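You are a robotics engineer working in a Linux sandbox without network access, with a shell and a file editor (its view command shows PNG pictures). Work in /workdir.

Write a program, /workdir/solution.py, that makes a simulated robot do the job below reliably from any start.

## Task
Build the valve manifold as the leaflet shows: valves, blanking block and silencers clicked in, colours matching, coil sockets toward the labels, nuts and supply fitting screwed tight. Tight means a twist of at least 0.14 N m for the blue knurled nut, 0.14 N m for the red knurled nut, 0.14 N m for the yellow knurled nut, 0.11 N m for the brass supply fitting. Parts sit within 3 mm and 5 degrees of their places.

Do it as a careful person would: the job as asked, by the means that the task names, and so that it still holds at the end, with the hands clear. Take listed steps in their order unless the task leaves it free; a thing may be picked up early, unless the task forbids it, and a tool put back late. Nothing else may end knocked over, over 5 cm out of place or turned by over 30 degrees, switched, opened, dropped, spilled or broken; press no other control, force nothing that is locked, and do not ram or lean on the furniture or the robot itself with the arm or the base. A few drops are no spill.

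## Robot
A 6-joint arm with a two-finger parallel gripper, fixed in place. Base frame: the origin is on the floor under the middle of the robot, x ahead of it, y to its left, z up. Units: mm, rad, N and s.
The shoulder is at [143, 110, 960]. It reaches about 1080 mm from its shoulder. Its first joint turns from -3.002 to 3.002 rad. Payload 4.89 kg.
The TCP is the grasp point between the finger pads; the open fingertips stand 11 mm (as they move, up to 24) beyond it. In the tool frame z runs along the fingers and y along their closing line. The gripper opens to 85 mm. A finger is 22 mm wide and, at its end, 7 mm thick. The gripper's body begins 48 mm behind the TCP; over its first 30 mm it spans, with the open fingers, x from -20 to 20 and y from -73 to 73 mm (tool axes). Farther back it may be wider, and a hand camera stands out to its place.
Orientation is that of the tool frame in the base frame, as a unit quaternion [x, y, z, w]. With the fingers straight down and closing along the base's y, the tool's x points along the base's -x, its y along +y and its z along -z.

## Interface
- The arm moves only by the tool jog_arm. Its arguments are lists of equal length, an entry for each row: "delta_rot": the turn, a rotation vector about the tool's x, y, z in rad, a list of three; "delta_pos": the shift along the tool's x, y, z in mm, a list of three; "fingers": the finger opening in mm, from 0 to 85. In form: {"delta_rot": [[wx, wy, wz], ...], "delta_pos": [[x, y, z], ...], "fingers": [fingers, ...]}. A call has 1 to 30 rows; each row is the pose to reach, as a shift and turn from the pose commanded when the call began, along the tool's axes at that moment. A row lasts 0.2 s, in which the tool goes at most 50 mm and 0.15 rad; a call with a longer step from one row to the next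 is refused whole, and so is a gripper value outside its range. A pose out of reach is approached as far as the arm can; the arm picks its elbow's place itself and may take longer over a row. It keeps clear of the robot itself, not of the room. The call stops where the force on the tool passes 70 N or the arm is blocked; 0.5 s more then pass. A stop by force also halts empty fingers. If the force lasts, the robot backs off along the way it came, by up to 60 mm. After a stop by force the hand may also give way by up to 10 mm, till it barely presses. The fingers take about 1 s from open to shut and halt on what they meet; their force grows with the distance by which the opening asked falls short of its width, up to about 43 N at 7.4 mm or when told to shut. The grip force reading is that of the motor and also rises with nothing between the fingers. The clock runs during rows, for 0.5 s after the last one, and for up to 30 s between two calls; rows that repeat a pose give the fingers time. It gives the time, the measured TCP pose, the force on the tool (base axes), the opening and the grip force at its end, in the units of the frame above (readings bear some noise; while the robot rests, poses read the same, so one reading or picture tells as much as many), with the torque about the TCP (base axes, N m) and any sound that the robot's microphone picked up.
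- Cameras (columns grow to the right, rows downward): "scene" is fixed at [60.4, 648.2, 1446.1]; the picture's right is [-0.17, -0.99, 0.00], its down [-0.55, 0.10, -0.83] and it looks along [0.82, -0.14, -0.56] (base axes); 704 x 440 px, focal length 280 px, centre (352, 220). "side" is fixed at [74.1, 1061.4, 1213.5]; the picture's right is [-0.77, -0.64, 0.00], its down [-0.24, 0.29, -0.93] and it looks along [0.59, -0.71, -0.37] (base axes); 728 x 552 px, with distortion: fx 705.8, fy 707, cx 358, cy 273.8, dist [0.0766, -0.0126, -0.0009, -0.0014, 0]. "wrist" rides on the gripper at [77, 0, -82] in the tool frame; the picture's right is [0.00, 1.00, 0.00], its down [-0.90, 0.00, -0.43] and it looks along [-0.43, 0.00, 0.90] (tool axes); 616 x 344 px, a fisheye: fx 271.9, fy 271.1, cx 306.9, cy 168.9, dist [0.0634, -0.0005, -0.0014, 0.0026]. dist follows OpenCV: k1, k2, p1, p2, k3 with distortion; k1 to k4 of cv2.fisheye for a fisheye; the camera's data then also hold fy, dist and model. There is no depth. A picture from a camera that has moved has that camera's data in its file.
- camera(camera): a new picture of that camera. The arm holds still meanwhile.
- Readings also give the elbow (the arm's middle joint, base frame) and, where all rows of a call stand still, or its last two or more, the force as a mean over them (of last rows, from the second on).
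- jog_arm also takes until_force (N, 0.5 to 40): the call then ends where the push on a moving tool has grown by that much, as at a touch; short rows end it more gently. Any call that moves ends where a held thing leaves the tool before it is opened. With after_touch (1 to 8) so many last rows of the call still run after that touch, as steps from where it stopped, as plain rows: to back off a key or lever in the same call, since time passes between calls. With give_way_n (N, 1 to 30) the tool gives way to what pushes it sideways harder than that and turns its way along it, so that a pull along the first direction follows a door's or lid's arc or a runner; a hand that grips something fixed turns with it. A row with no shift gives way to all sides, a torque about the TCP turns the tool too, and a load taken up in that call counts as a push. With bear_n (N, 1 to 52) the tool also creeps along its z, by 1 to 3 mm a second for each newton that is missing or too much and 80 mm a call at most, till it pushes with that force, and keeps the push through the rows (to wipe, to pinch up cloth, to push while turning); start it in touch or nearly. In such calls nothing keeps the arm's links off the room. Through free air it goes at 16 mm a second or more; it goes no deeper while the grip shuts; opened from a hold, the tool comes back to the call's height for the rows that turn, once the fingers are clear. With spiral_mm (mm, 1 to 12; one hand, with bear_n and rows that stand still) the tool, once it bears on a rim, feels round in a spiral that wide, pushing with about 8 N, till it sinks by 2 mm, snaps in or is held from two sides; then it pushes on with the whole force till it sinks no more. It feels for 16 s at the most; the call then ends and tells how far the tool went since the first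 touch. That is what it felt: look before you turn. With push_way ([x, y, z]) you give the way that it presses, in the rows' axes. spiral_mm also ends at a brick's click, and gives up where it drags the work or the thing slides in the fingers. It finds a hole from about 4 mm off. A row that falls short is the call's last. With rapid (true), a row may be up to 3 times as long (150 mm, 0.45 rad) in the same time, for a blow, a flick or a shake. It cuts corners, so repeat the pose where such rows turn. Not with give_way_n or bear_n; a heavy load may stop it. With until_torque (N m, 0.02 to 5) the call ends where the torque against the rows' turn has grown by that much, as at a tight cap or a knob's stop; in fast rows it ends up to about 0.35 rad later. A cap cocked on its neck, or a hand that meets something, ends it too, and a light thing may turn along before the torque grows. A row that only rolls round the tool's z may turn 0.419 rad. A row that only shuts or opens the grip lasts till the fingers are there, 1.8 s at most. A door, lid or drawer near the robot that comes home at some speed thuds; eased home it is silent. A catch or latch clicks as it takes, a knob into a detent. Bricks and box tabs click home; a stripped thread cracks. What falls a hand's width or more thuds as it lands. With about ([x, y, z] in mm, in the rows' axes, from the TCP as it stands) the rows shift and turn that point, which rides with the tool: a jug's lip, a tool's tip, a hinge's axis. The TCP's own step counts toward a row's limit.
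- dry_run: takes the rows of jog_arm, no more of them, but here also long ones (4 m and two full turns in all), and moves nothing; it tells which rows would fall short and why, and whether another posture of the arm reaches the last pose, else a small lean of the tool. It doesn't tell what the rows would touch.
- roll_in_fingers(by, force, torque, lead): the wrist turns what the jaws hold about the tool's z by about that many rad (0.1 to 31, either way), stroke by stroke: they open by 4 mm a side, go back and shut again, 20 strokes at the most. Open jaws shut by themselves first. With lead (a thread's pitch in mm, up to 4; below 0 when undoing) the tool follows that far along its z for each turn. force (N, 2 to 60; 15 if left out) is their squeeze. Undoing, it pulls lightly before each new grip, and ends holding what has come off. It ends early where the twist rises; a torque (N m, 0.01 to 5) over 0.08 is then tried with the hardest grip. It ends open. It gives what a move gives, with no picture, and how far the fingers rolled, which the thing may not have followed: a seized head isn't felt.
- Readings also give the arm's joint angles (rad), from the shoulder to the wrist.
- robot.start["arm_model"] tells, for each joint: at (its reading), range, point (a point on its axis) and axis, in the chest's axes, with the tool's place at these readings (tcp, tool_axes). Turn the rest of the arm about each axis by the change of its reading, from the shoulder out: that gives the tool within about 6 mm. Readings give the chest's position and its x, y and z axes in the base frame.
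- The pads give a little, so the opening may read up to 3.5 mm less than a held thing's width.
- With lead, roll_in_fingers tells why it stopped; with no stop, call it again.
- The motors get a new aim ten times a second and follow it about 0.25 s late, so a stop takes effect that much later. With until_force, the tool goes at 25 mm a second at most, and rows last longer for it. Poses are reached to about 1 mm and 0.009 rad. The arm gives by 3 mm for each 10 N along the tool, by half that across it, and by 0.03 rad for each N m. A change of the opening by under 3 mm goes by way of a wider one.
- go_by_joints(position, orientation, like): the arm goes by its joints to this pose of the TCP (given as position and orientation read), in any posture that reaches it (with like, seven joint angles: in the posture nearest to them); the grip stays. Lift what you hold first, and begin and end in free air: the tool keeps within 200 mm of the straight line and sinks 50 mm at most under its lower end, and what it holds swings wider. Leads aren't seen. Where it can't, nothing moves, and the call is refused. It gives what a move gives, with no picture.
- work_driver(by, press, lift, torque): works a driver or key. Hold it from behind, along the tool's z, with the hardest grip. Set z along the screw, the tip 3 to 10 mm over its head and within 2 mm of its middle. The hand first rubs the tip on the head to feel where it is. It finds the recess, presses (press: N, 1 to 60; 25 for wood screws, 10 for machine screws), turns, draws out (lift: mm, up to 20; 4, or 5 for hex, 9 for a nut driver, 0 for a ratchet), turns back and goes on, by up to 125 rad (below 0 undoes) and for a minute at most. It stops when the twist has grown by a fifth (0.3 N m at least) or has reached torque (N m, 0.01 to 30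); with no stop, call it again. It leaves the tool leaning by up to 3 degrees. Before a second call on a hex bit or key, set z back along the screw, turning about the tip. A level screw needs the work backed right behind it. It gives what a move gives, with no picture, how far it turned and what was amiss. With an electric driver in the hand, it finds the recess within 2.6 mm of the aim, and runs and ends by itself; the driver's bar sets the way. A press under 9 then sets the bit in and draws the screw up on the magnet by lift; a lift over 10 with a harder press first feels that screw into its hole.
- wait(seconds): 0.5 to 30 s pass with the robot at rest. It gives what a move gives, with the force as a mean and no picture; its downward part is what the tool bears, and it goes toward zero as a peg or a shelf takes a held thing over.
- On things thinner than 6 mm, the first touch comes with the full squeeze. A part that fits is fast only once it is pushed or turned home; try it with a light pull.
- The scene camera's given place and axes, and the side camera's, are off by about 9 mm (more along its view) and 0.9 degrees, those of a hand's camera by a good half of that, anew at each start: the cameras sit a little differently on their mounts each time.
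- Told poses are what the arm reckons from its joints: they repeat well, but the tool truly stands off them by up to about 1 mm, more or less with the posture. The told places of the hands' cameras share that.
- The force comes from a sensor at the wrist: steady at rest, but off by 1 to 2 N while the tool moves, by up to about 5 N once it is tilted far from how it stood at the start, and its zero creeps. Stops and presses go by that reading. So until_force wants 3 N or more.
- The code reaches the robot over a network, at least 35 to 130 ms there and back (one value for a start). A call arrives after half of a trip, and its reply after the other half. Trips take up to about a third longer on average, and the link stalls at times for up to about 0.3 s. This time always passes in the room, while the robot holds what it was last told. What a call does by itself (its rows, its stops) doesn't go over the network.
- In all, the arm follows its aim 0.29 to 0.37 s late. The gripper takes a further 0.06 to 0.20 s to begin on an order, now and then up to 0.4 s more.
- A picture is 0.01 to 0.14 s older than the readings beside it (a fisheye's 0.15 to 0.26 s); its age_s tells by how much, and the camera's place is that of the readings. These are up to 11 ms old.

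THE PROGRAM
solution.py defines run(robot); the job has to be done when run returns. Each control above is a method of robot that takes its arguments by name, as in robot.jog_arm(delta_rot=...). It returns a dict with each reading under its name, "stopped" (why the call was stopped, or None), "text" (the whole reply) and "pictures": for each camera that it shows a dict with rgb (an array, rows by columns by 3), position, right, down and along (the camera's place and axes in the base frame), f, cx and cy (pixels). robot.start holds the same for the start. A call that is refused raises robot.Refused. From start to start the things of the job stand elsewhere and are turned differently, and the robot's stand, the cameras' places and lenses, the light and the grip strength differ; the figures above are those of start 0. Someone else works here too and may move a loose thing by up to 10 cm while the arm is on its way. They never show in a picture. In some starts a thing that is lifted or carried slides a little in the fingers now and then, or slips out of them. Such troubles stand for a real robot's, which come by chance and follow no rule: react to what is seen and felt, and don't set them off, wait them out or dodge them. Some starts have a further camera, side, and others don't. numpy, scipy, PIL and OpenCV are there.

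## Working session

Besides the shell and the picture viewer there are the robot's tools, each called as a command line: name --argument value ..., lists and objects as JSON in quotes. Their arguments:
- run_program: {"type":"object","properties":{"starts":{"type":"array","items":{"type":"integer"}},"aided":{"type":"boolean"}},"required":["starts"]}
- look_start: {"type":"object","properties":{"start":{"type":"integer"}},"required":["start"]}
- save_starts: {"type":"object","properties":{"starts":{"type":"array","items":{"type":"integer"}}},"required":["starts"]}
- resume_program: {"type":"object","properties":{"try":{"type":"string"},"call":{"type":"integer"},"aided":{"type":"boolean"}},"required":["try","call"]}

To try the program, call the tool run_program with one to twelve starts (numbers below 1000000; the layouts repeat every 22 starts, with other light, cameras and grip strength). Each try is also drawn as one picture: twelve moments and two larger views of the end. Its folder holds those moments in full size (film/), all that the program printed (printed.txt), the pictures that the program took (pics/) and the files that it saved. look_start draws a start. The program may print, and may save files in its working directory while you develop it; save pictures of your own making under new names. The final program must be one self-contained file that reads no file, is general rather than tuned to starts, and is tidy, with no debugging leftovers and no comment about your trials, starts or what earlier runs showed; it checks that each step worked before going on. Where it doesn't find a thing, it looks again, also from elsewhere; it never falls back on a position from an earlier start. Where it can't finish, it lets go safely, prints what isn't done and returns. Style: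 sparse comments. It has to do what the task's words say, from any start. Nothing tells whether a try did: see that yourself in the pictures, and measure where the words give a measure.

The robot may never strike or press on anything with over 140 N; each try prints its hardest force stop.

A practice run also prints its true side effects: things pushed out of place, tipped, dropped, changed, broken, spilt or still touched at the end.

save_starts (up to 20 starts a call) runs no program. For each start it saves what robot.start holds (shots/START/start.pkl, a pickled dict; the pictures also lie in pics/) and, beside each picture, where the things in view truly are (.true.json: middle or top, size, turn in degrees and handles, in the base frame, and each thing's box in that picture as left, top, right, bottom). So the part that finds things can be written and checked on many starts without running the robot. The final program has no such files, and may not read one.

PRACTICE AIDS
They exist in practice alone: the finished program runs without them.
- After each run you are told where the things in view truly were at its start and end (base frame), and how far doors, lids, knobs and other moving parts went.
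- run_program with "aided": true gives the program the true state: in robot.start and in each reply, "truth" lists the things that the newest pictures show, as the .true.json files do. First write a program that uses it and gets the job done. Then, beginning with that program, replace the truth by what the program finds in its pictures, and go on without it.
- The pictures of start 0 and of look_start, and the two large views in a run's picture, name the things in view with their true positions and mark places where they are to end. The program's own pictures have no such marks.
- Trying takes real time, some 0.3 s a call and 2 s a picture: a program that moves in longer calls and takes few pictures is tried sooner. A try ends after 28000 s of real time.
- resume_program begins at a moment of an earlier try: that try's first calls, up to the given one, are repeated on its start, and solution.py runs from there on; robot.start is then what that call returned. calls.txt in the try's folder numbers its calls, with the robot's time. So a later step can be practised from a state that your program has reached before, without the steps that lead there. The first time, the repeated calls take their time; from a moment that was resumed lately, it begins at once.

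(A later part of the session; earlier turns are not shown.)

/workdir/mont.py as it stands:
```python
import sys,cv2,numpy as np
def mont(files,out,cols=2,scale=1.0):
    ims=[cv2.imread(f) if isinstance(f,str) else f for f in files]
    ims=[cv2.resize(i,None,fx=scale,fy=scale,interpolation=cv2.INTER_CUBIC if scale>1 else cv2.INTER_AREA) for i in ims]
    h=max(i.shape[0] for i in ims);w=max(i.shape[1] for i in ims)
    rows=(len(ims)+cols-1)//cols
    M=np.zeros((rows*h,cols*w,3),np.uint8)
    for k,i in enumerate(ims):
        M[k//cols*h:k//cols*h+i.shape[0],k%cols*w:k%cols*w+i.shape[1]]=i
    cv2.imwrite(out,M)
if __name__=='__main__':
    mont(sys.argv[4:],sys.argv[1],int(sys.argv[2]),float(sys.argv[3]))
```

View /workdir/v/a.png

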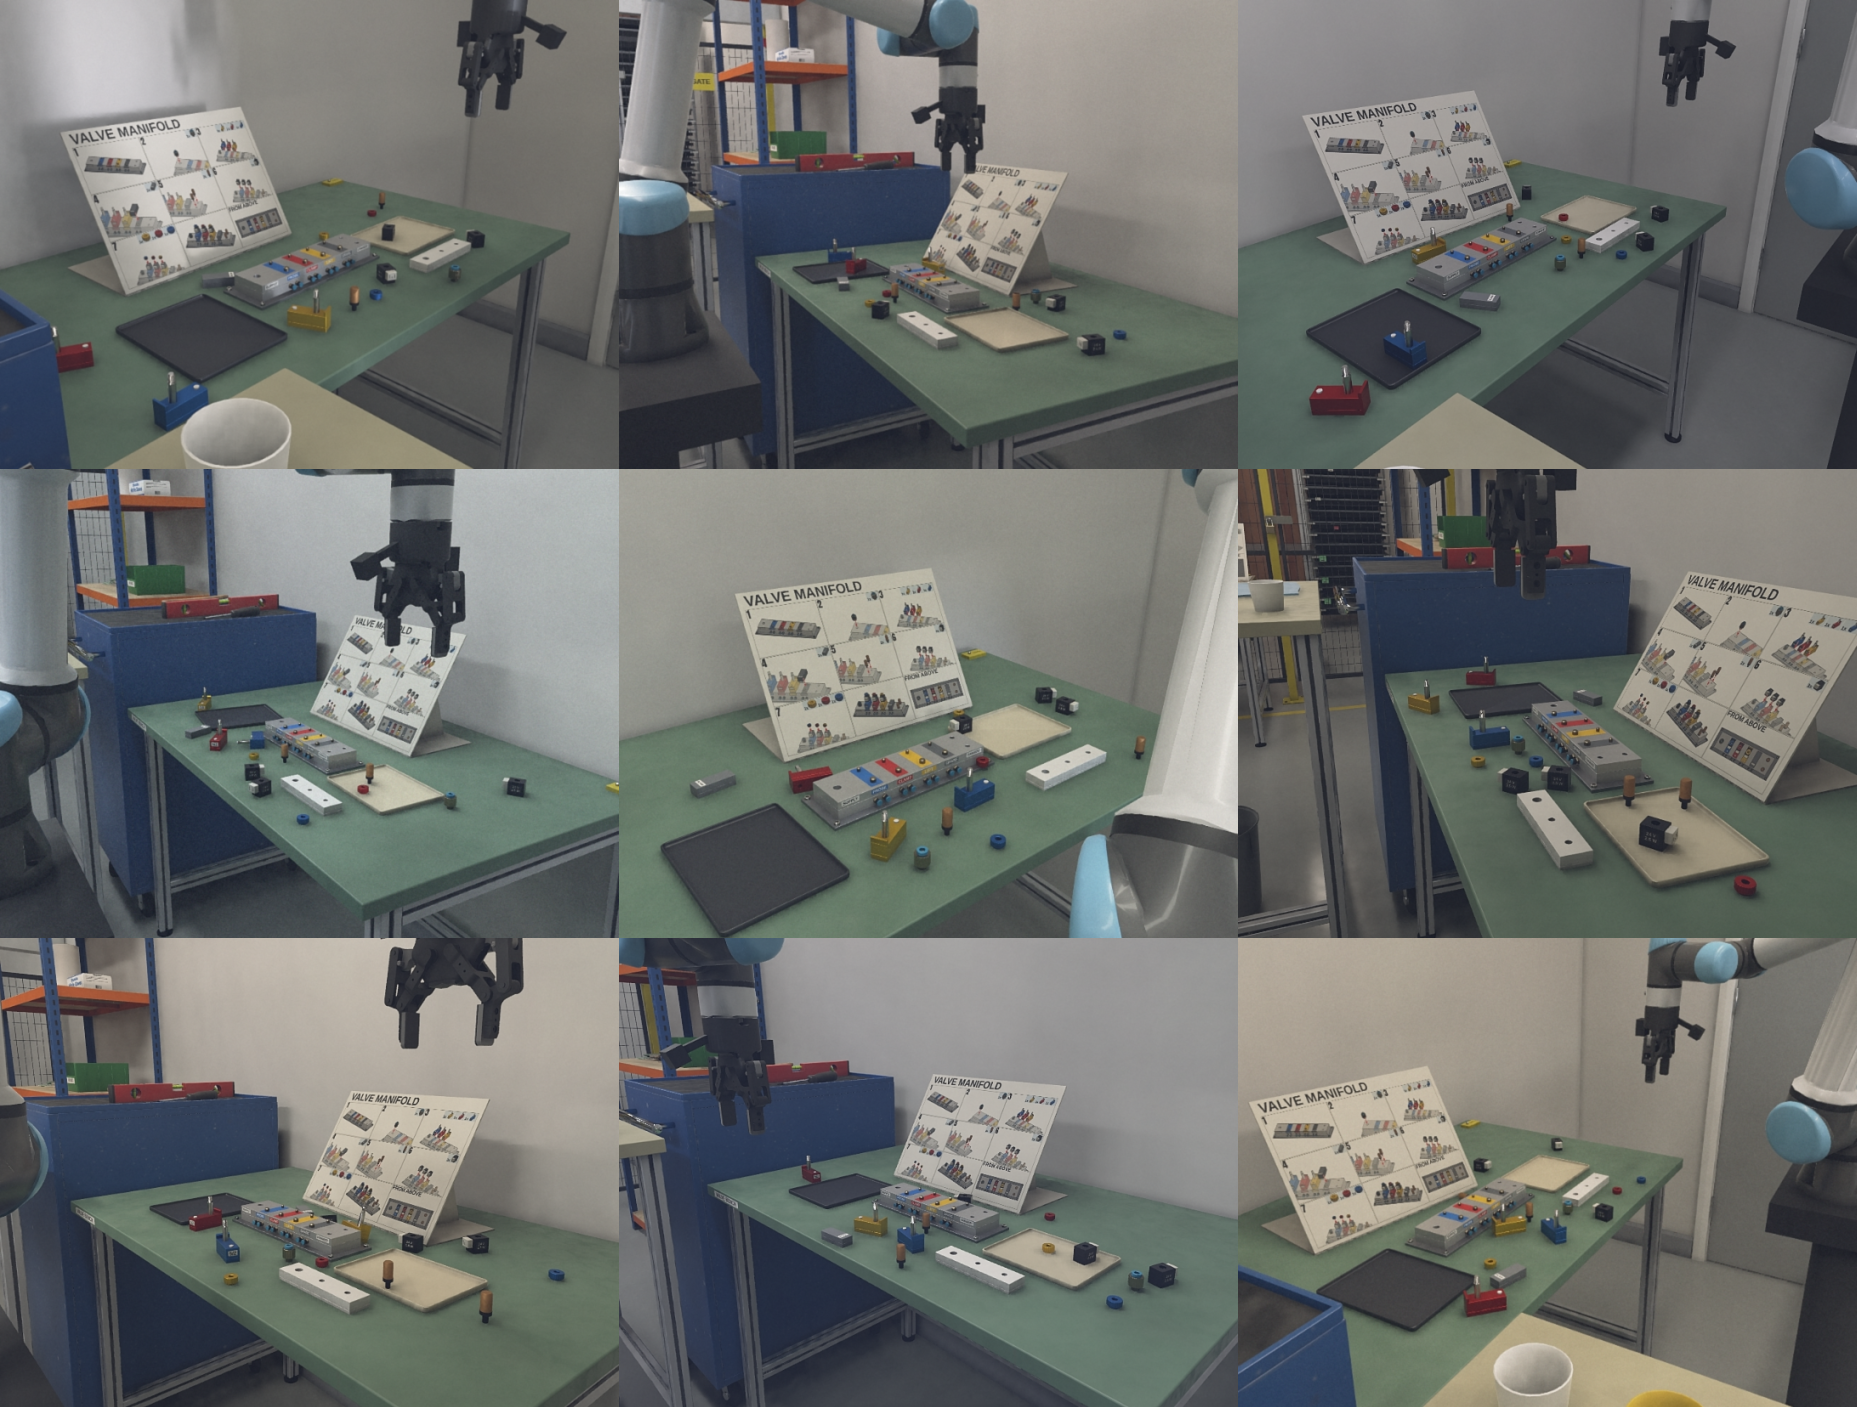

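View /workdir/v/b.png

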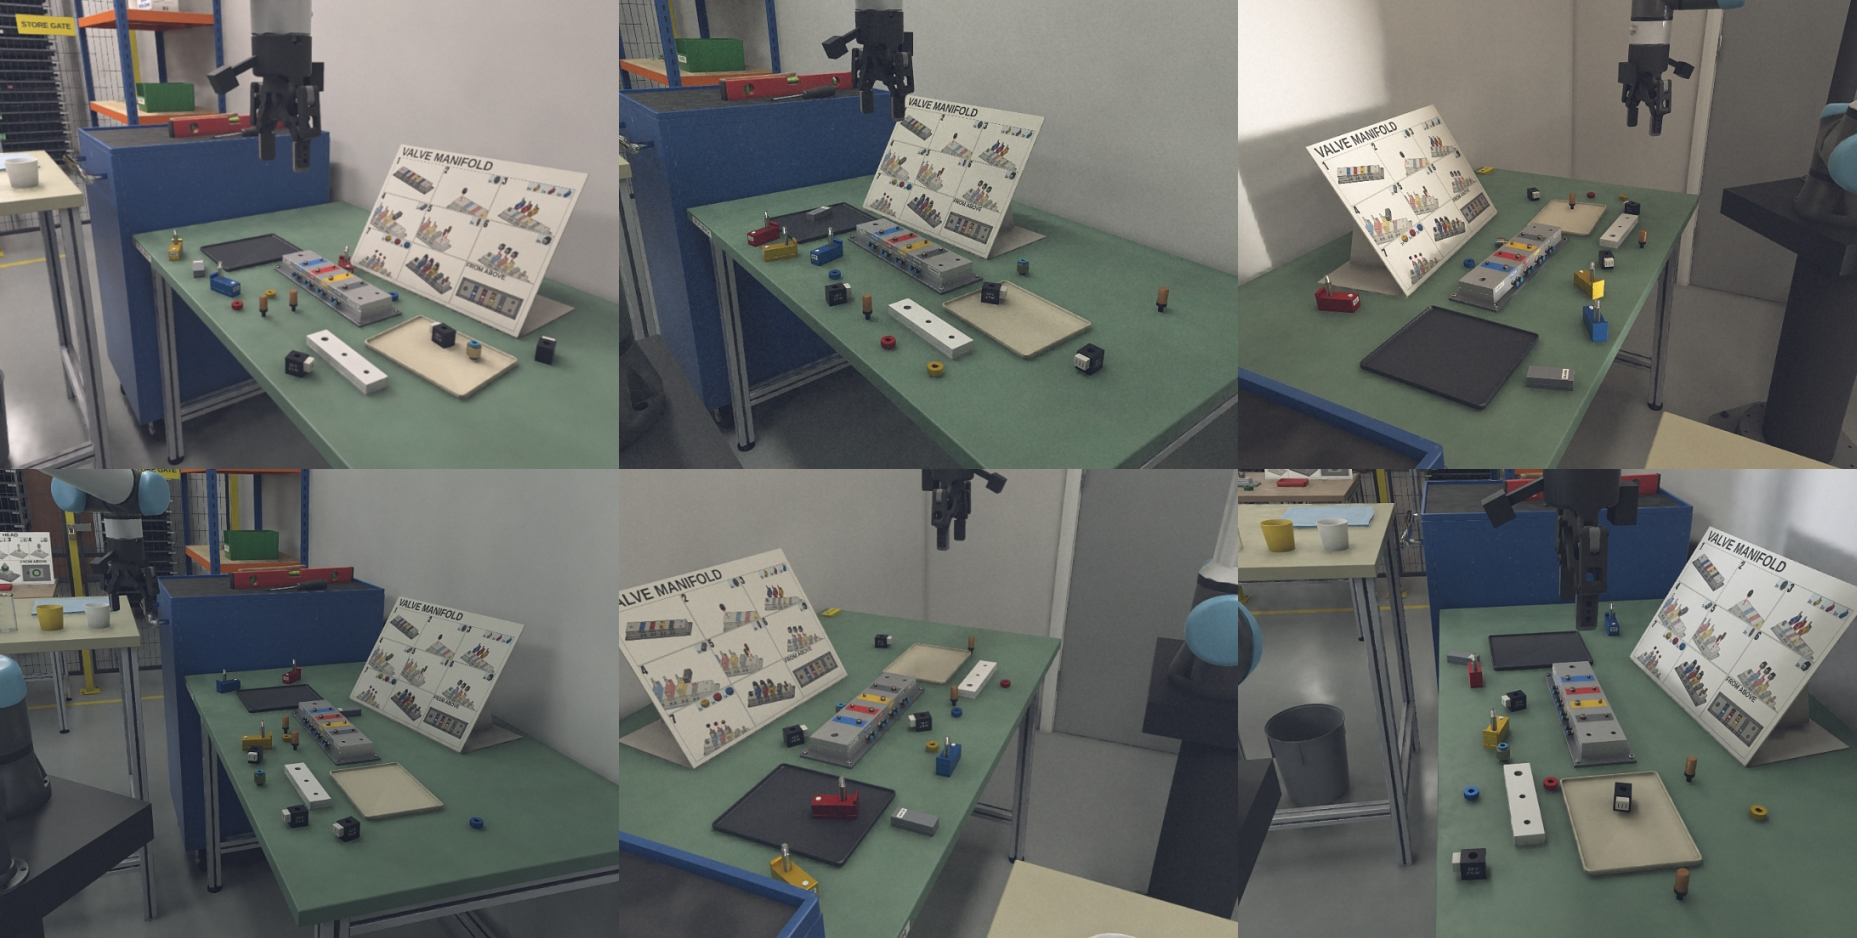

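View /workdir/v/c.png

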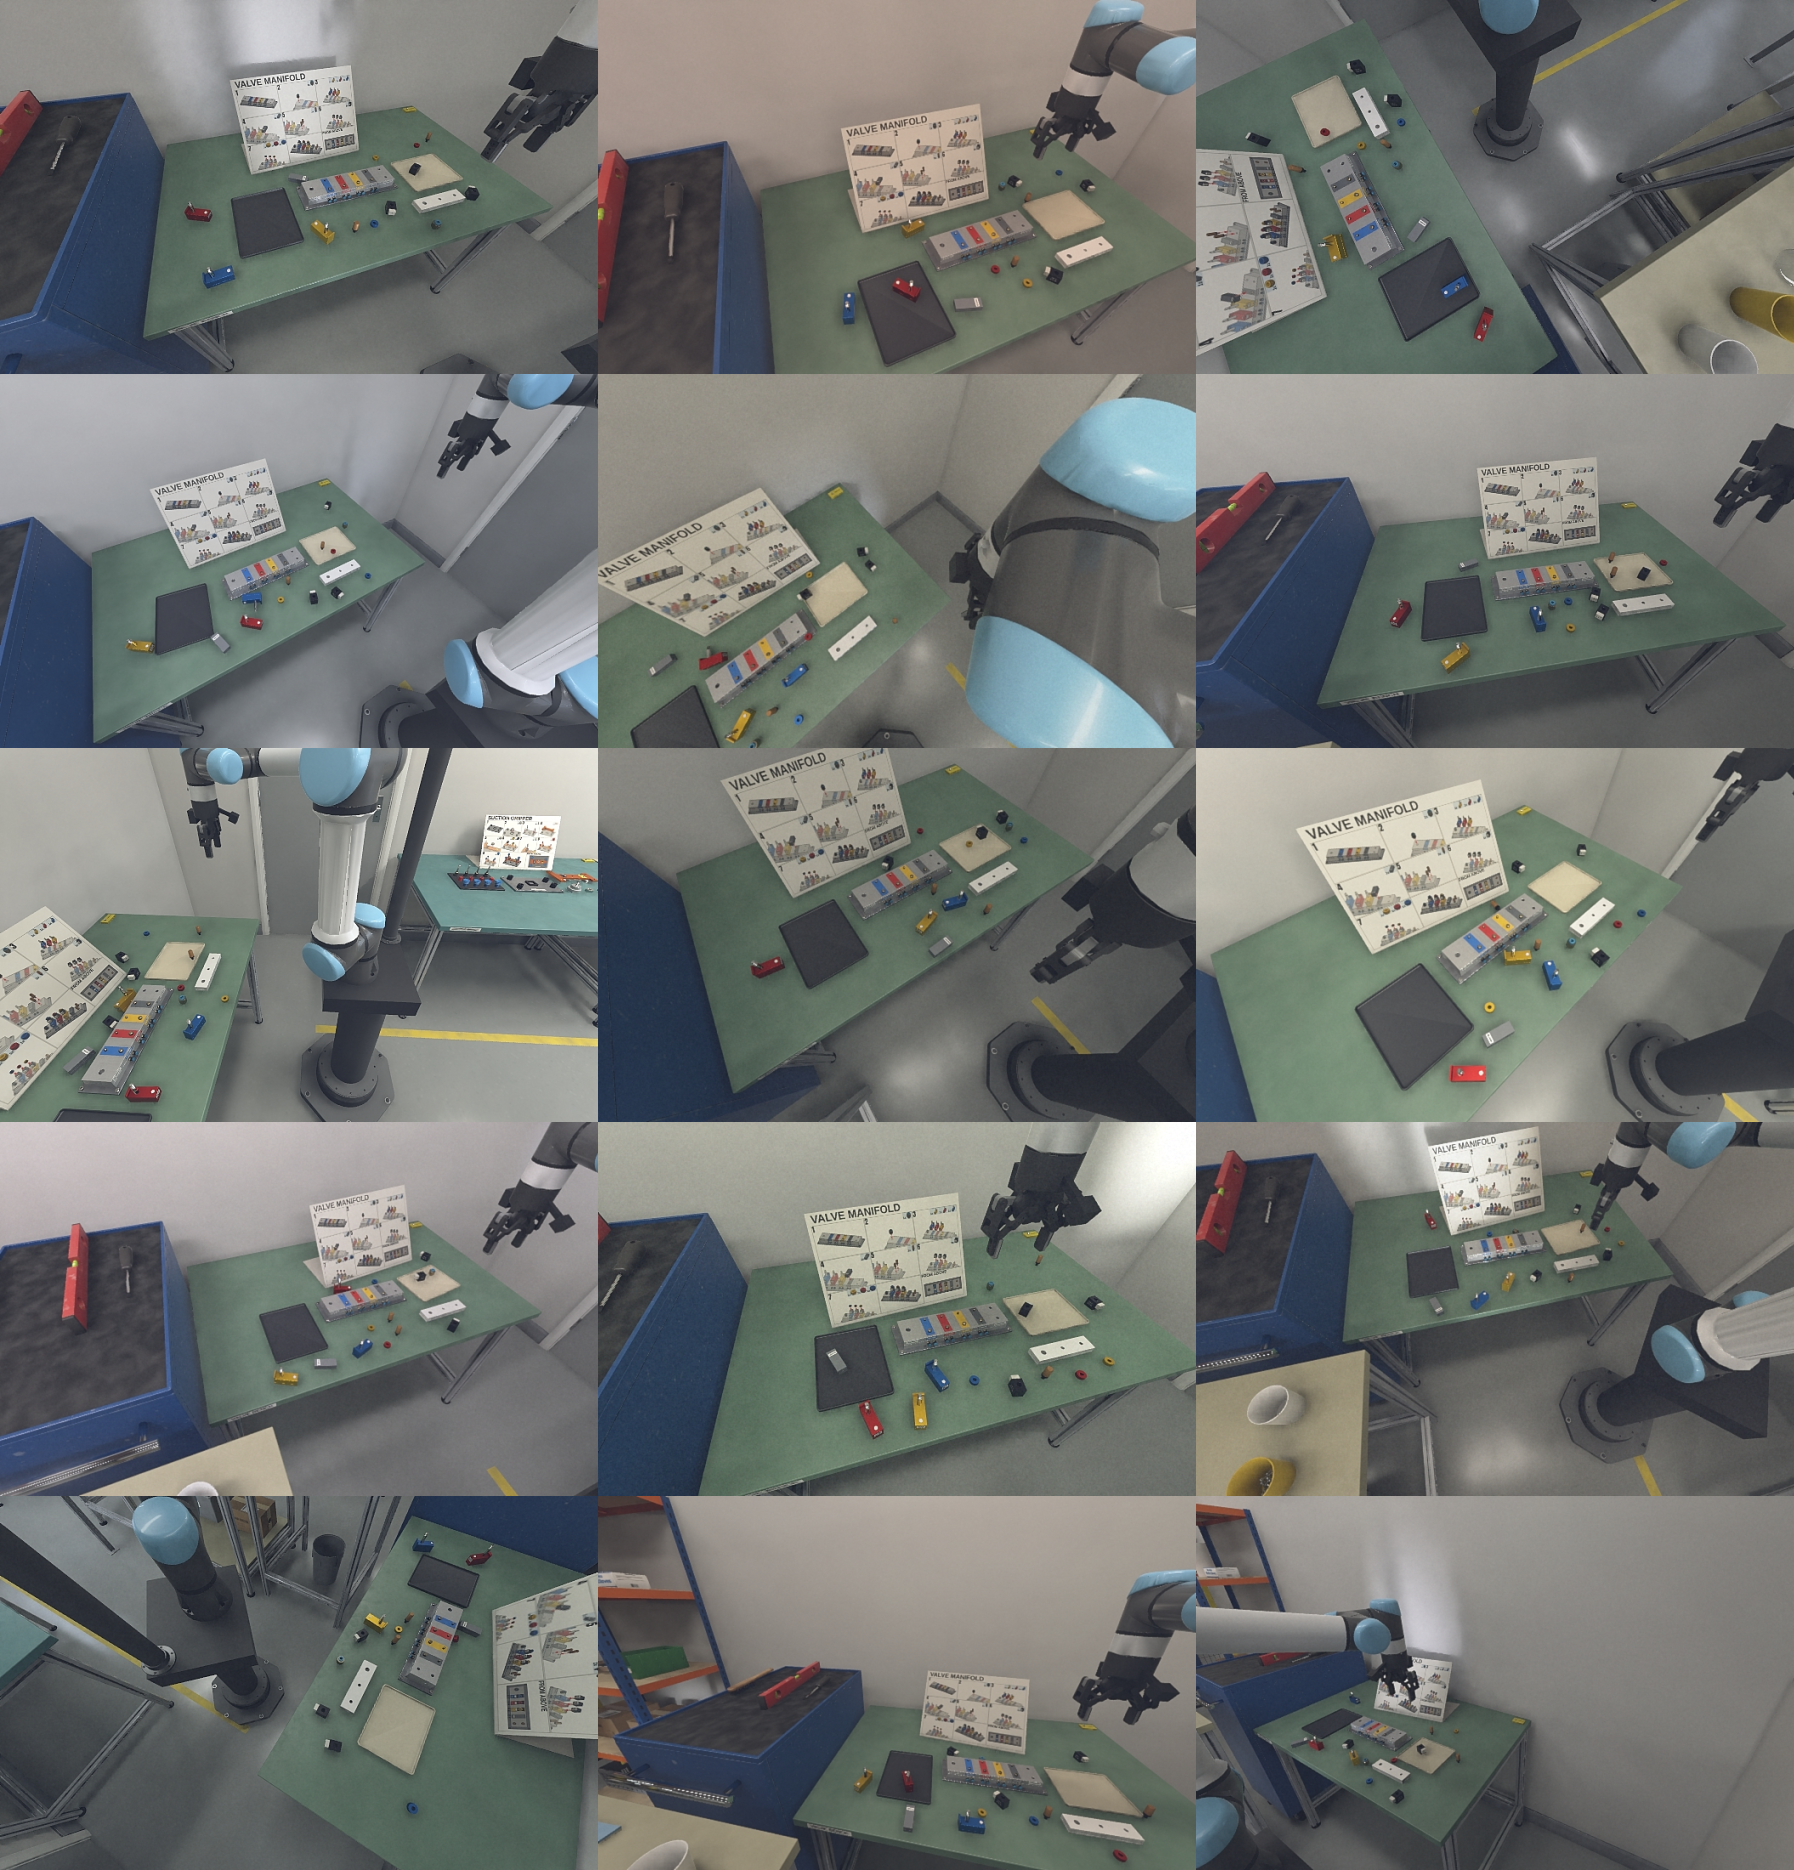

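look_start --start 17

```text
time_s: 0.0
position: [559.5, 194.3, 1045.4]
orientation: [0.0, 1.0, 0.0, 0.0]
ft_force: [0.0, 0.0, 0.0]
ft_torque: [0.0, 0.0, 0.0]
grip_width: 85.1
finger_force: 0.1
joint angles: [0.119, 0.093, 0.0, 1.726, 1.819, 1.571, 0.119]
elbow: [98.0, 12.0, 1383.1]
chest position: [0.0, 0.0, 960.0]
chest axes: [[1.0, 0.0, 0.0], [0.0, 1.0, 0.0], [0.0, 0.0, 1.0]]
pictures: runs/003_start17/pics/000_scene.png, runs/003_start17/pics/000_wrist.png, runs/003_start17/pics/000_side.png
```

```bash
cd /workdir; python3 mont.py v/a.png 2 1.3 runs/003_start17/pics/000_side.png runs/003_start17/pics/000_wrist.png; python3 - <<'E'
import pickle,json,glob
for s in range(22):
    d=pickle.load(open(f'shots/{s}/start.pkl','rb'))
    p=d['pictures']['wrist']
    print(s,p['rgb'].shape,p['f'],p['cx'],p['cy'],p.get('dist'),p.get('model'),(p['position']-d['position']).round(1),p['along'], d['joint angles'])
print(d['arm_model'])
for s in (8,17):
  for f in glob.glob(f'shots/{s}/pics/*.true.json'):
    for t in json.load(open(f))['things']:
        if t['name']=='leaflet': print(t)
E
```

```text
0 (344, 616, 3) 271.9 306.9 168.9 [ 0.0634 -0.0005 -0.0014  0.0026] fisheye [-76.3   0.6  82. ] [ 0.4302 -0.     -0.9028] [-0.646, -0.185, 0.0, 1.929, 1.744, 1.571, -0.646]
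1 (344, 616, 3) 271.9 306.9 168.9 [ 0.0634 -0.0005 -0.0014  0.0026] fisheye [-77.9   0.6  82. ] [ 4.317e-01 -6.000e-04 -9.020e-01] [0.983, 0.168, 0.0, 1.614, 1.784, 1.571, 0.981]
2 (344, 616, 3) 271.9 306.9 168.9 [ 0.0634 -0.0005 -0.0014  0.0026] fisheye [-77.3   0.8  81.8] [ 0.4304 -0.0029 -0.9026] [-0.771, -0.044, 0.0, 1.784, 1.742, 1.573, -0.773]
3 (344, 616, 3) 271.9 306.9 168.9 [ 0.0634 -0.0005 -0.0014  0.0026] fisheye [-76.6  -1.   82. ] [ 0.4296  0.0021 -0.9031] [0.634, 0.136, 0.0, 1.62, 1.756, 1.569, 0.634]
4 (344, 616, 3) 271.9 306.9 168.9 [ 0.0634 -0.0005 -0.0014  0.0026] fisheye [-78.   -0.6  82.5] [ 4.305e-01  4.000e-04 -9.025e-01] [-0.656, -0.204, 0.0, 1.977, 1.773, 1.571, -0.656]
5 (344, 616, 3) 271.9 306.9 168.9 [ 0.0634 -0.0005 -0.0014  0.0026] fisheye [-76.6   0.9  81.9] [ 4.306e-01  9.000e-04 -9.025e-01] [0.639, 0.237, 0.0, 1.676, 1.913, 1.571, 0.641]
6 (344, 616, 3) 271.9 306.9 168.9 [ 0.0634 -0.0005 -0.0014  0.0026] fisheye [-75.7   0.2  82.5] [ 4.300e-01 -9.000e-04 -9.029e-01] [0.627, 0.12, 0.0, 1.799, 1.92, 1.571, 0.627]
7 (344, 616, 3) 271.9 306.9 168.9 [ 0.0634 -0.0005 -0.0014  0.0026] fisheye [-77.8  -1.2  82.2] [ 4.302e-01 -6.000e-04 -9.028e-01] [0.258, -0.199, 0.0, 1.939, 1.74, 1.571, 0.257]
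8 (344, 616, 3) 271.9 306.9 168.9 [ 0.0634 -0.0005 -0.0014  0.0026] fisheye [-77.6  -0.1  82.2] [ 4.303e-01  2.000e-04 -9.027e-01] [-0.051, 0.216, 0.0, 1.62, 1.834, 1.571, -0.051]
9 (344, 616, 3) 271.9 306.9 168.9 [ 0.0634 -0.0005 -0.0014  0.0026] fisheye [-76.6  -0.9  82.3] [ 4.304e-01  5.000e-04 -9.026e-01] [-0.586, -0.033, 0.0, 1.943, 1.909, 1.571, -0.586]
10 (344, 616, 3) 271.9 306.9 168.9 [ 0.0634 -0.0005 -0.0014  0.0026] fisheye [-75.7   0.   82. ] [ 4.298e-01 -4.000e-04 -9.030e-01] [-0.667, 0.12, 0.0, 1.576, 1.696, 1.571, -0.667]
11 (344, 616, 3) 271.9 306.9 168.9 [ 0.0634 -0.0005 -0.0014  0.0026] fisheye [-76.9   1.2  82.3] [ 4.305e-01 -4.000e-04 -9.026e-01] [-1.929, 0.73, 0.0, 0.738, 1.468, 1.571, -1.929]
12 (344, 616, 3) 271.9 306.9 168.9 [ 0.0634 -0.0005 -0.0014  0.0026] fisheye [-75.6   0.2  82.2] [ 4.301e-01  3.000e-04 -9.028e-01] [-0.274, -0.028, 0.0, 1.824, 1.798, 1.571, -0.276]
13 (344, 616, 3) 271.9 306.9 168.9 [ 0.0634 -0.0005 -0.0014  0.0026] fisheye [-76.4  -0.2  82.1] [ 0.4294  0.0022 -0.9031] [-0.691, 0.038, 0.0, 1.642, 1.681, 1.571, -0.693]
14 (344, 616, 3) 271.9 306.9 168.9 [ 0.0634 -0.0005 -0.0014  0.0026] fisheye [-77.8   1.1  81.9] [ 4.330e-01 -9.000e-04 -9.014e-01] [0.293, -0.201, 0.0, 2.135, 1.936, 1.571, 0.293]
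15 (344, 616, 3) 271.9 306.9 168.9 [ 0.0634 -0.0005 -0.0014  0.0026] fisheye [-76.1   0.4  81.8] [ 0.4314 -0.0011 -0.9021] [-0.382, -0.204, 0.0, 2.138, 1.936, 1.573, -0.384]
16 (344, 616, 3) 271.9 306.9 168.9 [ 0.0634 -0.0005 -0.0014  0.0026] fisheye [-77.7   0.3  82.2] [ 4.303e-01 -9.000e-04 -9.026e-01] [-0.281, 0.134, 0.0, 1.618, 1.754, 1.571, -0.281]
17 (344, 616, 3) 271.9 306.9 168.9 [ 0.0634 -0.0005 -0.0014  0.0026] fisheye [-77.7   1.   81.9] [ 4.306e-01 -5.000e-04 -9.026e-01] [0.119, 0.093, 0.0, 1.726, 1.819, 1.571, 0.119]
18 (344, 616, 3) 271.9 306.9 168.9 [ 0.0634 -0.0005 -0.0014  0.0026] fisheye [-78.5   0.8  82.2] [ 4.306e-01 -3.000e-04 -9.026e-01] [-0.67, -0.188, 0.0, 2.124, 1.937, 1.571, -0.67]
19 (344, 616, 3) 271.9 306.9 168.9 [ 0.0634 -0.0005 -0.0014  0.0026] fisheye [-75.9  -0.9  82.1] [ 0.4303  0.001  -0.9027] [0.016, 0.031, 0.0, 1.866, 1.897, 1.571, 0.016]
20 (344, 616, 3) 271.9 306.9 168.9 [ 0.0634 -0.0005 -0.0014  0.0026] fisheye [-77.5   0.8  82.1] [ 0.4294  0.0012 -0.9032] [-0.082, 0.003, 0.0, 1.806, 1.81, 1.571, -0.082]
21 (344, 616, 3) 271.9 306.9 168.9 [ 0.0634 -0.0005 -0.0014  0.0026] fisheye [-76.5   1.   81.9] [ 4.286e-01 -2.000e-04 -9.035e-01] [-0.319, -0.003, 0.0, 1.777, 1.773, 1.571, -0.319]
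{'at': [-0.31957, -0.00401, 0.0, 1.77675, 1.77343, 1.57132, -0.3187], 'range': [[-2.96706, 2.96706], [-1.65806, 1.95477], [0.0, 0.0], [0.03491, 2.86234], [-1.15192, 4.76475], [-2.96706, 2.96706], [-3.05433, 3.05433]], 'point': [[60.0, 0.0, 0.0], [103.3, 131.0, 0.0], [103.3, 131.0, 0.0], [60.6, 7.2, 425.0], [425.2, -113.4, 346.3], [465.1, 7.1, 346.3], [560.1, -24.3, 246.4]], 'axis': [[0.0, 0.0, 1.0], [0.3141, 0.9494, 0.0], [0.0, 0.0, 0.0], [0.3141, 0.9494, 0.0], [-0.3141, -0.9494, 0.0], [-0.9494, 0.3141, -0.0006], [0.0004, -0.0006, -1.0]], 'slides': [False, False, False, False, False, False, False], 'tcp': [560.1, -24.4, 104.3], 'tool_axes': [[-1.0, 0.0007, -0.0004], [0.0007, 1.0, -0.0006], [0.0004, -0.0006, -1.0]]}
{'name': 'leaflet', 'centre': [876.0, 329.0, 873.0], 'size': [420.0, 193.0, 265.0], 'yaw': -91.0, 'tilt': 0, 'foot_top_z': [740.0, 1005.0], 'box': [314, 185, 609, 410]}
{'name': 'leaflet', 'centre': [876.0, 329.0, 873.0], 'size': [420.0, 193.0, 265.0], 'yaw': -91.0, 'tilt': 0, 'foot_top_z': [740.0, 1005.0], 'box': [358, 192, 541, 350]}
{'name': 'leaflet', 'centre': [876.0, 329.0, 873.0], 'size': [420.0, 193.0, 265.0], 'yaw': -91.0, 'tilt': 0, 'foot_top_z': [740.0, 1005.0], 'box': [286, 122, 460, 274]}
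{'name': 'leaflet', 'centre': [840.0, 350.0, 873.0], 'size': [420.0, 193.0, 265.0], 'yaw': -86.0, 'tilt': 0, 'foot_top_z': [740.0, 1005.0], 'box': [264, 197, 530, 400]}
{'name': 'leaflet', 'centre': [840.0, 350.0, 873.0], 'size': [420.0, 193.0, 265.0], 'yaw': -86.0, 'tilt': 0, 'foot_top_z': [740.0, 1005.0], 'box': [286, 111, 504, 307]}
{'name': 'leaflet', 'centre': [840.0, 350.0, 873.0], 'size': [420.0, 193.0, 265.0], 'yaw': -86.0, 'tilt': 0, 'foot_top_z': [740.0, 1005.0], 'box': [242, 83, 434, 243]}
```

View /workdir/v/a.png

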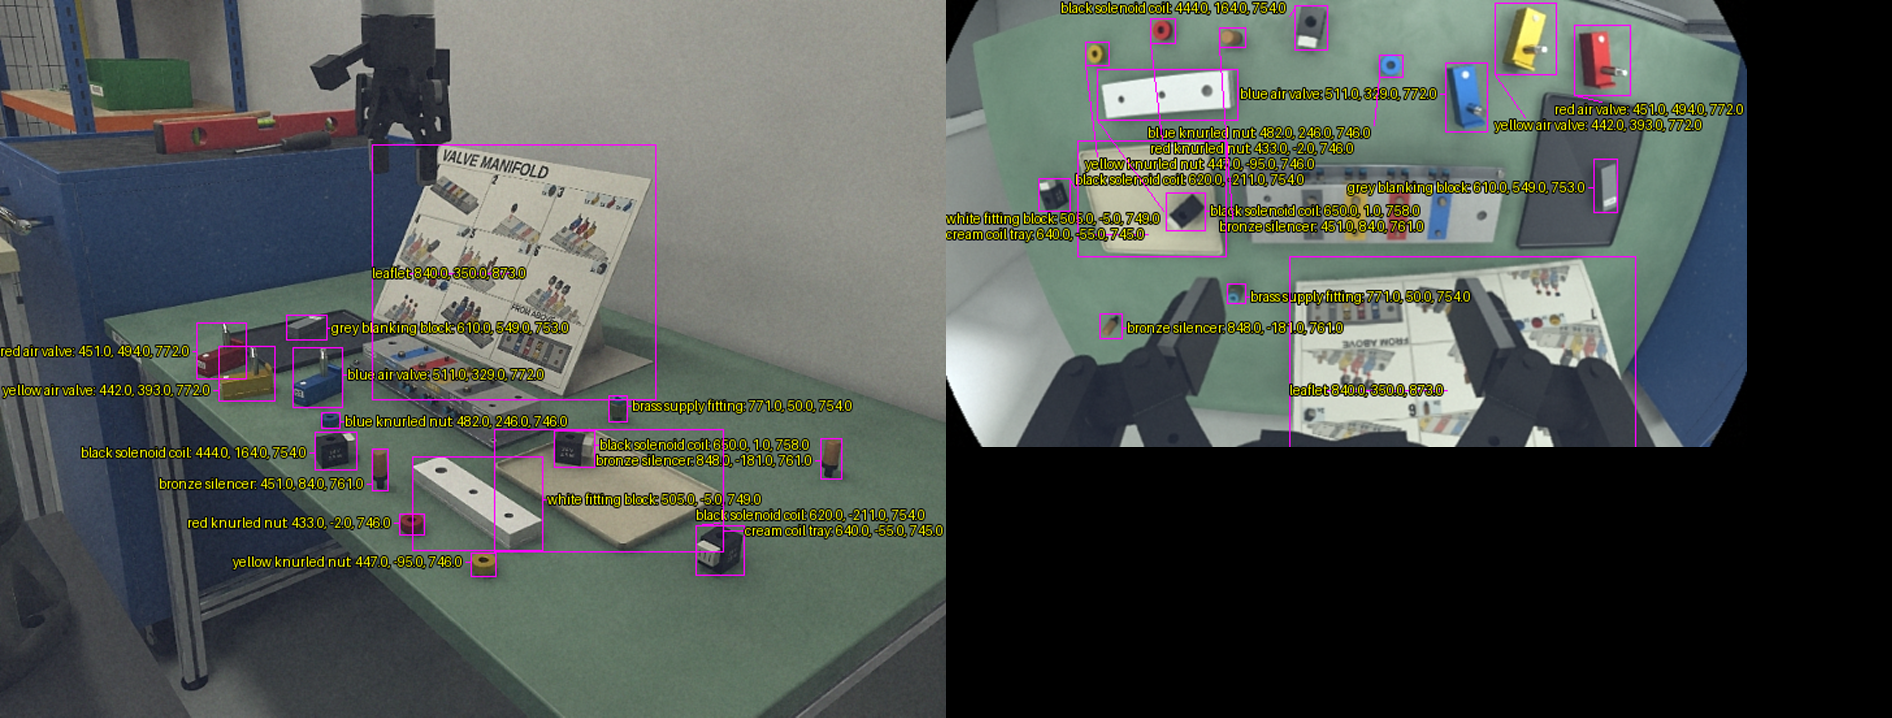

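```bash
cd /workdir; mkdir -p dev; cat > dev/x0.py <<'E'
import numpy as np, pickle, time, os, sys
from scipy.spatial.transform import Rotation as Rot
def down(yaw):
    return Rot.from_euler('z',yaw).as_matrix()@np.diag([-1.,1,-1])
class A:
    def __init__(s,robot):
        s.r=robot; s.last=robot.start; s.f=85; s.shots=[]
    @property
    def p(s): return np.array(s.last['position'],float)
    @property
    def R(s): return Rot.from_quat(s.last['orientation']).as_matrix()
    def move(s,p,R=None,f=None,step=45,**k):
        R=s.R if R is None else R
        if f is not None: s.f=f
        d=s.R.T@(np.array(p,float)-s.p); w=Rot.from_matrix(s.R.T@R).as_rotvec()
        n=int(max(1,np.ceil(np.linalg.norm(d)/step),np.ceil(np.linalg.norm(w)/0.14)))
        t=np.arange(1,n+1)/n
        t0=time.time()
        s.last=s.r.jog_arm(delta_rot=[list(w*a) for a in t],delta_pos=[list(d*a) for a in t],fingers=[s.f]*n,**k)
        print('move',np.round(p,1),'->',s.p,'err',(s.p-p).round(2),np.round(Rot.from_matrix(s.R@R.T).as_rotvec(),4),s.last['stopped'],s.last['ft_force'],list(s.last.get('pictures',{})),round(time.time()-t0,2),s.last['time_s'])
        return s.last
    def shot(s,tag,cam='wrist'):
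        t0=time.time()
        r=s.r.camera(camera=cam)
        print('shot',tag,round(time.time()-t0,2),r.get('position'),r.get('time_s'))
        s.shots.append(dict(tag=tag,pic=r['pictures'][cam],p=s.p,R=s.R,r={k:v for k,v in r.items() if k!='pictures'}))
        return r
    def look(s,tag,target,yaw,dist):
        R=down(yaw)
        cam=np.array(target)+R@(np.array([0.43,0,-0.903])*dist)
        s.move(cam-R@np.array([77,0,-82.]),R)
        return s.shot(tag)
def run(robot):
    print(os.getcwd(),sys.version,os.cpu_count())
    a=A(robot)
    print(robot.start['truth'])
    a.move([540,250,960],down(0))
    print(a.last['text']); print(a.last.keys())
    r=a.shot('over'); print(r['text']); print(r.keys())
    for y in (-1.57,-0.8,0,0.8,1.57):
        a.look('man%.1f'%y,[635,260,780],y,260)
    a.look('m1',[635,350,780],0,170)
    a.look('m2',[635,260,780],0,170)
    a.look('m3',[635,170,780],0,170)
    a.move(a.p+[0,0,60])
    a.look('valve',[511,329,770],0,170)
    a.look('valve',[511,329,770],1.57,170)
    a.look('valve',[511,329,770],-1.57,170)
    a.look('coil',[450,130,760],0,150)
    a.look('coil',[450,130,760],-1.57,150)
    a.look('nut',[440,-40,750],0,150)
    a.move(a.p+[0,0,60])
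    a.look('fit',[771,50,755],0,150)
    a.look('coil',[650,1,755],0,150)
    a.move(a.p+[0,0,100])
    a.look('blank',[610,549,755],0,250)
    a.look('blank',[610,549,755],0,150)
    a.move(a.p+[-100,0,100])
    R=Rot.from_euler('y',-0.6).as_matrix()@down(0)
    for y in (450,350,250):
        a.move([690,y,930],R); a.shot('leaf')
    pickle.dump(a.shots,open('shots.pkl','wb'))
E
cp dev/x0.py solution.py
```

```text
(no output)
```

run_program --starts '[17]' --aided true

```text
start 17: the program ran to its end; ended at 60 s after 48 calls; force stops 0; side effects: none; picture: runs/004_start17/film.png
truly, at the start (base frame, mm): black solenoid coil middle [620.0, -211.0, 754.0], turned -86.0 degrees; black solenoid coil middle [444.0, 164.0, 754.0], turned 79.0 degrees; black solenoid coil middle [650.0, 1.0, 758.0], turned 35.0 degrees; blue air valve middle [511.0, 329.0, 772.0], turned -76.0 degrees; blue knurled nut middle [482.0, 246.0, 746.0], turned 86.0 degrees; red air valve middle [451.0, 494.0, 772.0], turned -75.0 degrees; red knurled nut middle [433.0, -2.0, 746.0], turned -84.0 degrees; yellow air valve middle [442.0, 393.0, 772.0], turned -102.0 degrees; yellow knurled nut middle [447.0, -95.0, 746.0], turned 70.0 degrees; grey blanking block middle [610.0, 549.0, 753.0], turned 111.0 degrees; bronze silencer middle [848.0, -181.0, 761.0], turned -85.0 degrees; bronze silencer middle [451.0, 84.0, 761.0], turned -154.0 degrees; brass supply fitting middle [771.0, 50.0, 754.0], turned -134.0 degrees; white fitting block middle [505.0, -5.0, 749.0], turned -90.0 degrees; leaflet middle [840.0, 350.0, 873.0], turned -86.0 degrees; cream coil tray middle [640.0, -55.0, 745.0], turned -90.0 degrees
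truly, at the end (base frame, mm): black solenoid coil middle [620.0, -211.0, 754.0], turned -86.0 degrees; black solenoid coil middle [444.0, 164.0, 754.0], turned 79.0 degrees; black solenoid coil middle [650.0, 1.0, 758.0], turned 35.0 degrees; blue air valve middle [511.0, 329.0, 772.0], turned -76.0 degrees; blue knurled nut middle [482.0, 246.0, 746.0], turned 86.0 degrees; red air valve middle [451.0, 494.0, 772.0], turned -75.0 degrees; red knurled nut middle [433.0, -2.0, 746.0], turned -84.0 degrees; yellow air valve middle [442.0, 393.0, 772.0], turned -102.0 degrees; yellow knurled nut middle [447.0, -95.0, 746.0], turned 70.0 degrees; grey blanking block middle [610.0, 549.0, 753.0], turned 111.0 degrees; bronze silencer middle [848.0, -181.0, 761.0], turned -85.0 degrees; bronze silencer middle [451.0, 84.0, 761.0], turned -154.0 degrees; brass supply fitting middle [771.0, 50.0, 754.0], turned -134.0 degrees; leaflet middle [840.0, 350.0, 873.0], turned -86.0 degrees; black valve tray middle [603.0, 516.0, 745.0], turned -90.0 degrees; cream coil tray middle [640.0, -55.0, 745.0], turned -90.0 degrees
ve [639.  169.7 911.7] -> [638.6 170.  911.9] err [-0.4  0.3  0.2] [-0.002 -0.     0.   ] None [0.0, 0.2, -0.7] [] 0.87 20.8
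move [514.9 329.  841.5] -> [515.6 328.9 841.2] err [ 0.7  -0.1  -0.31] [-0.004  0.002  0.   ] None [-0.1, 0.2, 0.1] [] 1.49 22.6
shot valve 1.55 None None
move [511.  332.9 841.5] -> [510.6 333.1 841.5] err [-0.4   0.2  -0.01] [ 0.0042 -0.0042 -0.002 ] None [0.0, 0.7, -0.1] [] 2.06 25.9
shot valve 2.2 None None
move [511.  325.1 841.5] -> [511.1 325.  841.4] err [ 0.1  -0.1  -0.11] [-0.      0.0028  0.002 ] None [-0.1, 0.7, 0.1] [] 3.46 31.4
shot valve 1.96 None None
move [462.5 130.  813.4] -> [462.5 129.9 814. ] err [ 0.   -0.1   0.55] [ 0.002  0.    -0.006] None [-0.5, 0.3, -0.4] [] 2.14 34.7
shot coil 1.65 None None
move [450.  117.5 813.4] -> [450.2 117.4 813.9] err [ 0.19 -0.1   0.45] [-0.0057 -0.0028  0.0049] None [-0.3, 0.5, 0.1] [] 2.34 38.0
shot coil 2.03 None None
move [452.5 -40.  803.4] -> [452.4 -39.9 802.5] err [-0.1   0.1  -0.95] [0.004 0.    0.002] None [0.0, 0.5, -0.6] [] 2.55 41.6
shot nut 1.52 None None
move [452.4 -39.9 862.5] -> [452.  -39.9 862.9] err [-0.4  0.   0.4] [-0.002 -0.002 -0.   ] None [-0.2, 0.0, -0.4] [] 1.08 42.9
move [783.5  50.  808.4] -> [783.6  49.3 806.7] err [ 0.1  -0.7  -1.75] [0.004 0.002 0.002] None [-0.5, -0.3, 0.5] [] 2.16 45.4
shot fit 1.99 None None
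move [662.5   1.  808.4] -> [662.    1.3 809.3] err [-0.5   0.3   0.85] [-0.006 -0.002 -0.008] None [-0.4, 0.8, -0.5] [] 1.64 47.0
shot coil 1.57 None None
move [662.    1.3 909.3] -> [662.7   1.3 909.3] err [0.7 0.  0. ] [ 0.     0.002 -0.   ] None [-0.8, 0.3, 0.1] [] 1.41 48.5
move [579.5 549.  898.8] -> [577.6 549.  899.6] err [-1.9   0.    0.85] [-0.004  0.     0.   ] None [-0.2, 0.7, -0.5] [] 3.0 51.9
shot blank 2.22 None None
move [622.5 549.  808.4] -> [622.5 549.8 808.7] err [0.   0.8  0.25] [0.006 0.    0.002] None [0.2, 0.9, -0.1] [] 1.34 53.4
shot blank 1.64 None None
move [522.5 549.8 908.7] -> [522.3 549.  908.6] err [-0.2 -0.8 -0.1] [ 0.    -0.004 -0.   ] None [0.0, 0.2, -0.2] [] 1.83 55.1
move [690 450 930] -> [690.7 450.5 929. ] err [ 0.7  0.5 -1. ] [0.0019 0.0115 0.0006] None [0.6, 0.7, -1.2] [] 1.57 56.9
shot leaf 2.11 None None
move [690 350 930] -> [689.5 350.  930.4] err [-0.5  0.   0.4] [-0.0006 -0.0011  0.0019] None [1.6, 0.7, -1.3] [] 1.25 58.5
shot leaf 1.49 None None
move [690 250 930] -> [689.9 250.  930.6] err [-0.1  0.   0.6] [-0.0006 -0.0074  0.0019] None [1.0, 1.1, -1.3] [] 1.07 60.0
shot leaf 1.59 None None
```

```bash
cd /workdir; ls runs/004_start17 runs/004_start17/pics | head -70; head -c 4500 runs/004_start17/printed.txt | cut -c1-900; head -5 runs/004_start17/calls.txt | cut -c1-300; ls
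```

```text
runs/004_start17:
calls.txt
film
film.png
pics
printed.txt
shots.pkl
solution.py

runs/004_start17/pics:
000_scene.json
000_scene.png
000_side.json
000_side.png
000_wrist.json
000_wrist.png
002_wrist.json
002_wrist.png
004_wrist.json
004_wrist.png
007_wrist.json
007_wrist.png
009_wrist.json
009_wrist.png
011_wrist.json
011_wrist.png
014_wrist.json
014_wrist.png
016_wrist.json
016_wrist.png
018_wrist.json
018_wrist.png
021_wrist.json
021_wrist.png
024_wrist.json
024_wrist.png
027_wrist.json
027_wrist.png
030_wrist.json
030_wrist.png
032_wrist.json
032_wrist.png
035_wrist.json
035_wrist.png
037_wrist.json
037_wrist.png
041_wrist.json
041_wrist.png
043_wrist.json
043_wrist.png
047_wrist.json
047_wrist.png
049_wrist.json
049_wrist.png
053_wrist.json
053_wrist.png
055_wrist.json
055_wrist.png
057_wrist.json
057_wrist.png
/workdir/runs/004_start17 3.13.15 (main, Aug  5 2026, 12:25:43) [GCC 15.3.0] 2
[{'name': 'black solenoid coil', 'centre': [620.0, -211.0, 754.0], 'size': [24.0, 40.0, 28.0], 'yaw': -86.0, 'tilt': 0, 'foot_top_z': [740.0, 768.0]}, {'name': 'black solenoid coil', 'centre': [444.0, 164.0, 754.0], 'size': [24.0, 40.0, 28.0], 'yaw': 79.0, 'tilt': 0, 'foot_top_z': [740.0, 768.0]}, {'name': 'black solenoid coil', 'centre': [650.0, 1.0, 758.0], 'size': [24.0, 40.0, 28.0], 'yaw': 35.0, 'tilt': 0, 'foot_top_z': [744.0, 772.0]}, {'name': 'blue air valve', 'centre': [511.0, 329.0, 772.0], 'size': [24.0, 64.0, 64.0], 'yaw': -76.0, 'tilt': 0, 'foot_top_z': [740.0, 804.0]}, {'name': 'blue knurled nut', 'centre': [482.0, 246.0, 746.0], 'size': [22.0, 22.0, 12.0], 'yaw': 86.0, 'tilt': 0, 'foot_top_z': [740.0, 752.0]}, {'name': 'red air valve', 'centre': [451.0, 494.0, 772.0], 'size': [24.0, 64.0, 64.0], 'yaw': -75.0, 'tilt': 0, 'foot_top_z': [740.0, 804.0]}, {'name':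 'red knurled n
move [540 250 960] -> [540.4 250.2 960.2] err [0.4 0.2 0.2] [-0.002  0.     0.   ] None [-0.5, -0.6, -0.2] [] 1.03 1.4
time_s: 1.4
position: [540.4, 250.2, 960.2]
orientation: [0.0, 1.0, -0.001, 0.0]
ft_force: [-0.5, -0.6, -0.2]
ft_torque: [0.1, -0.08, 0.01]
grip_width: 85.1
finger_force: 0.2
joint angles: [0.23, 0.178, 0.0, 1.859, 2.035, 1.573, 0.23]
elbow: [131.0, 24.1, 1378.0]
joints allow a turn about the tool's z of: [2.793, -3.142]
chest position: [0.0, 0.0, 960.0]
chest axes: [[1.0, 0.0, 0.0], [0.0, 1.0, 0.0], [0.0, 0.0, 1.0]]
dict_keys(['stopped', 'text', 'time_s', 'position', 'orientation', 'ft_force', 'ft_torque', 'grip_width', 'finger_force', 'joint angles', 'elbow', "joints allow a turn about the tool's z of", 'chest position', 'chest axes', 'truth', 'pictures'])
shot over 1.71 None None
taken
dict_keys(['stopped', 'text', 'taken', 'truth', 'pictures'])
move [635.  294.8 932.8] -> [634.5 294.8 932.6] err [-0.47  0.   -0.18] [ 0.0042  0.0014 -0.0008] None [-0.1, 0.1, 0.0] [] 1.9 4.7
shot man-1.6 1.62 None None
move [610.8 285.  932.8] -> [610.9 285.  932.6] err [ 0.15  0.04 -0.18] [0.0008 0.0018 0.0033] None [-0.5, 0.2, 0.2] [] 1.25 6.8
shot man-0.8 1.75 None None
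move [600.2 260.  932.8] -> [600.6 260.1 933.3] err [0.4  0.1  0.52] [-0.004 -0.002 -0.002] None [-0.2, 1.0, -0.7] [] 1.2 8.9
shot man0.0 1.41 None None
move [610.8 235.  932.8] -> [610.1 235.  932.7] err [-0.65 -0.04 -0.08] [ 0.0008 -0.0018 -0.0007] None [0.1, 0.3, -0.5] [] 1.16 11.1
shot man0.8 1.66 None None
move [635.  225.2 932.8] -> [635.7 225.4 932.7] err [ 0.73  0.2  -0.08] [0.0014 0.0014 0.0022] None [0.0, 0.3, -0.2] [] 1.14 13.2
shot man1.6 5.12 None None
move [638.9 350.  851.5] -> [638.6 349.6 850.9] err [-0.3  -0.4  -0.61] [-0.006  0.004 -0.002] None [0.8, 0.1, 0.0] [] 2.06 16.6
shot m1 1.56 None None
move [638.9 260.  851.5] -> [639.2 260.4 851. ] err [ 0.3   0.4  -0.51] [ 0.006 -0.006  0.   ] None [-0.1, 0.4, 0.2] [] 0.9 17.9
shot m2 1.48 None None
move [638.9 170.  851.5] -> [639.  169.7 851.7] err [ 0.1  -0.3   0.19] [0.002 0.002 0.002] None [-0.6, 0.2, -0
1 1.4 s jog_arm
2 1.5 s camera
3 4.7 s jog_arm
4 4.8 s camera
5 6.8 s jog_arm
dev
mont.py
pics
runs
shots
solution.py
start0
tt.py
v
```

```bash
cd /workdir; cat > sv.py <<'E'
import pickle,sys,cv2
from mont import mont
S=pickle.load(open(sys.argv[1],'rb'))
idx=list(map(int,sys.argv[4:]))
mont([S[i]['pic']['rgb'][:,:,::-1].copy() for i in idx],'v/a.png',int(sys.argv[2]),float(sys.argv[3]))
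E
python3 sv.py runs/004_start17/shots.pkl 2 1.5 1 3 6 8 9 10
```

```text
(no output)
```

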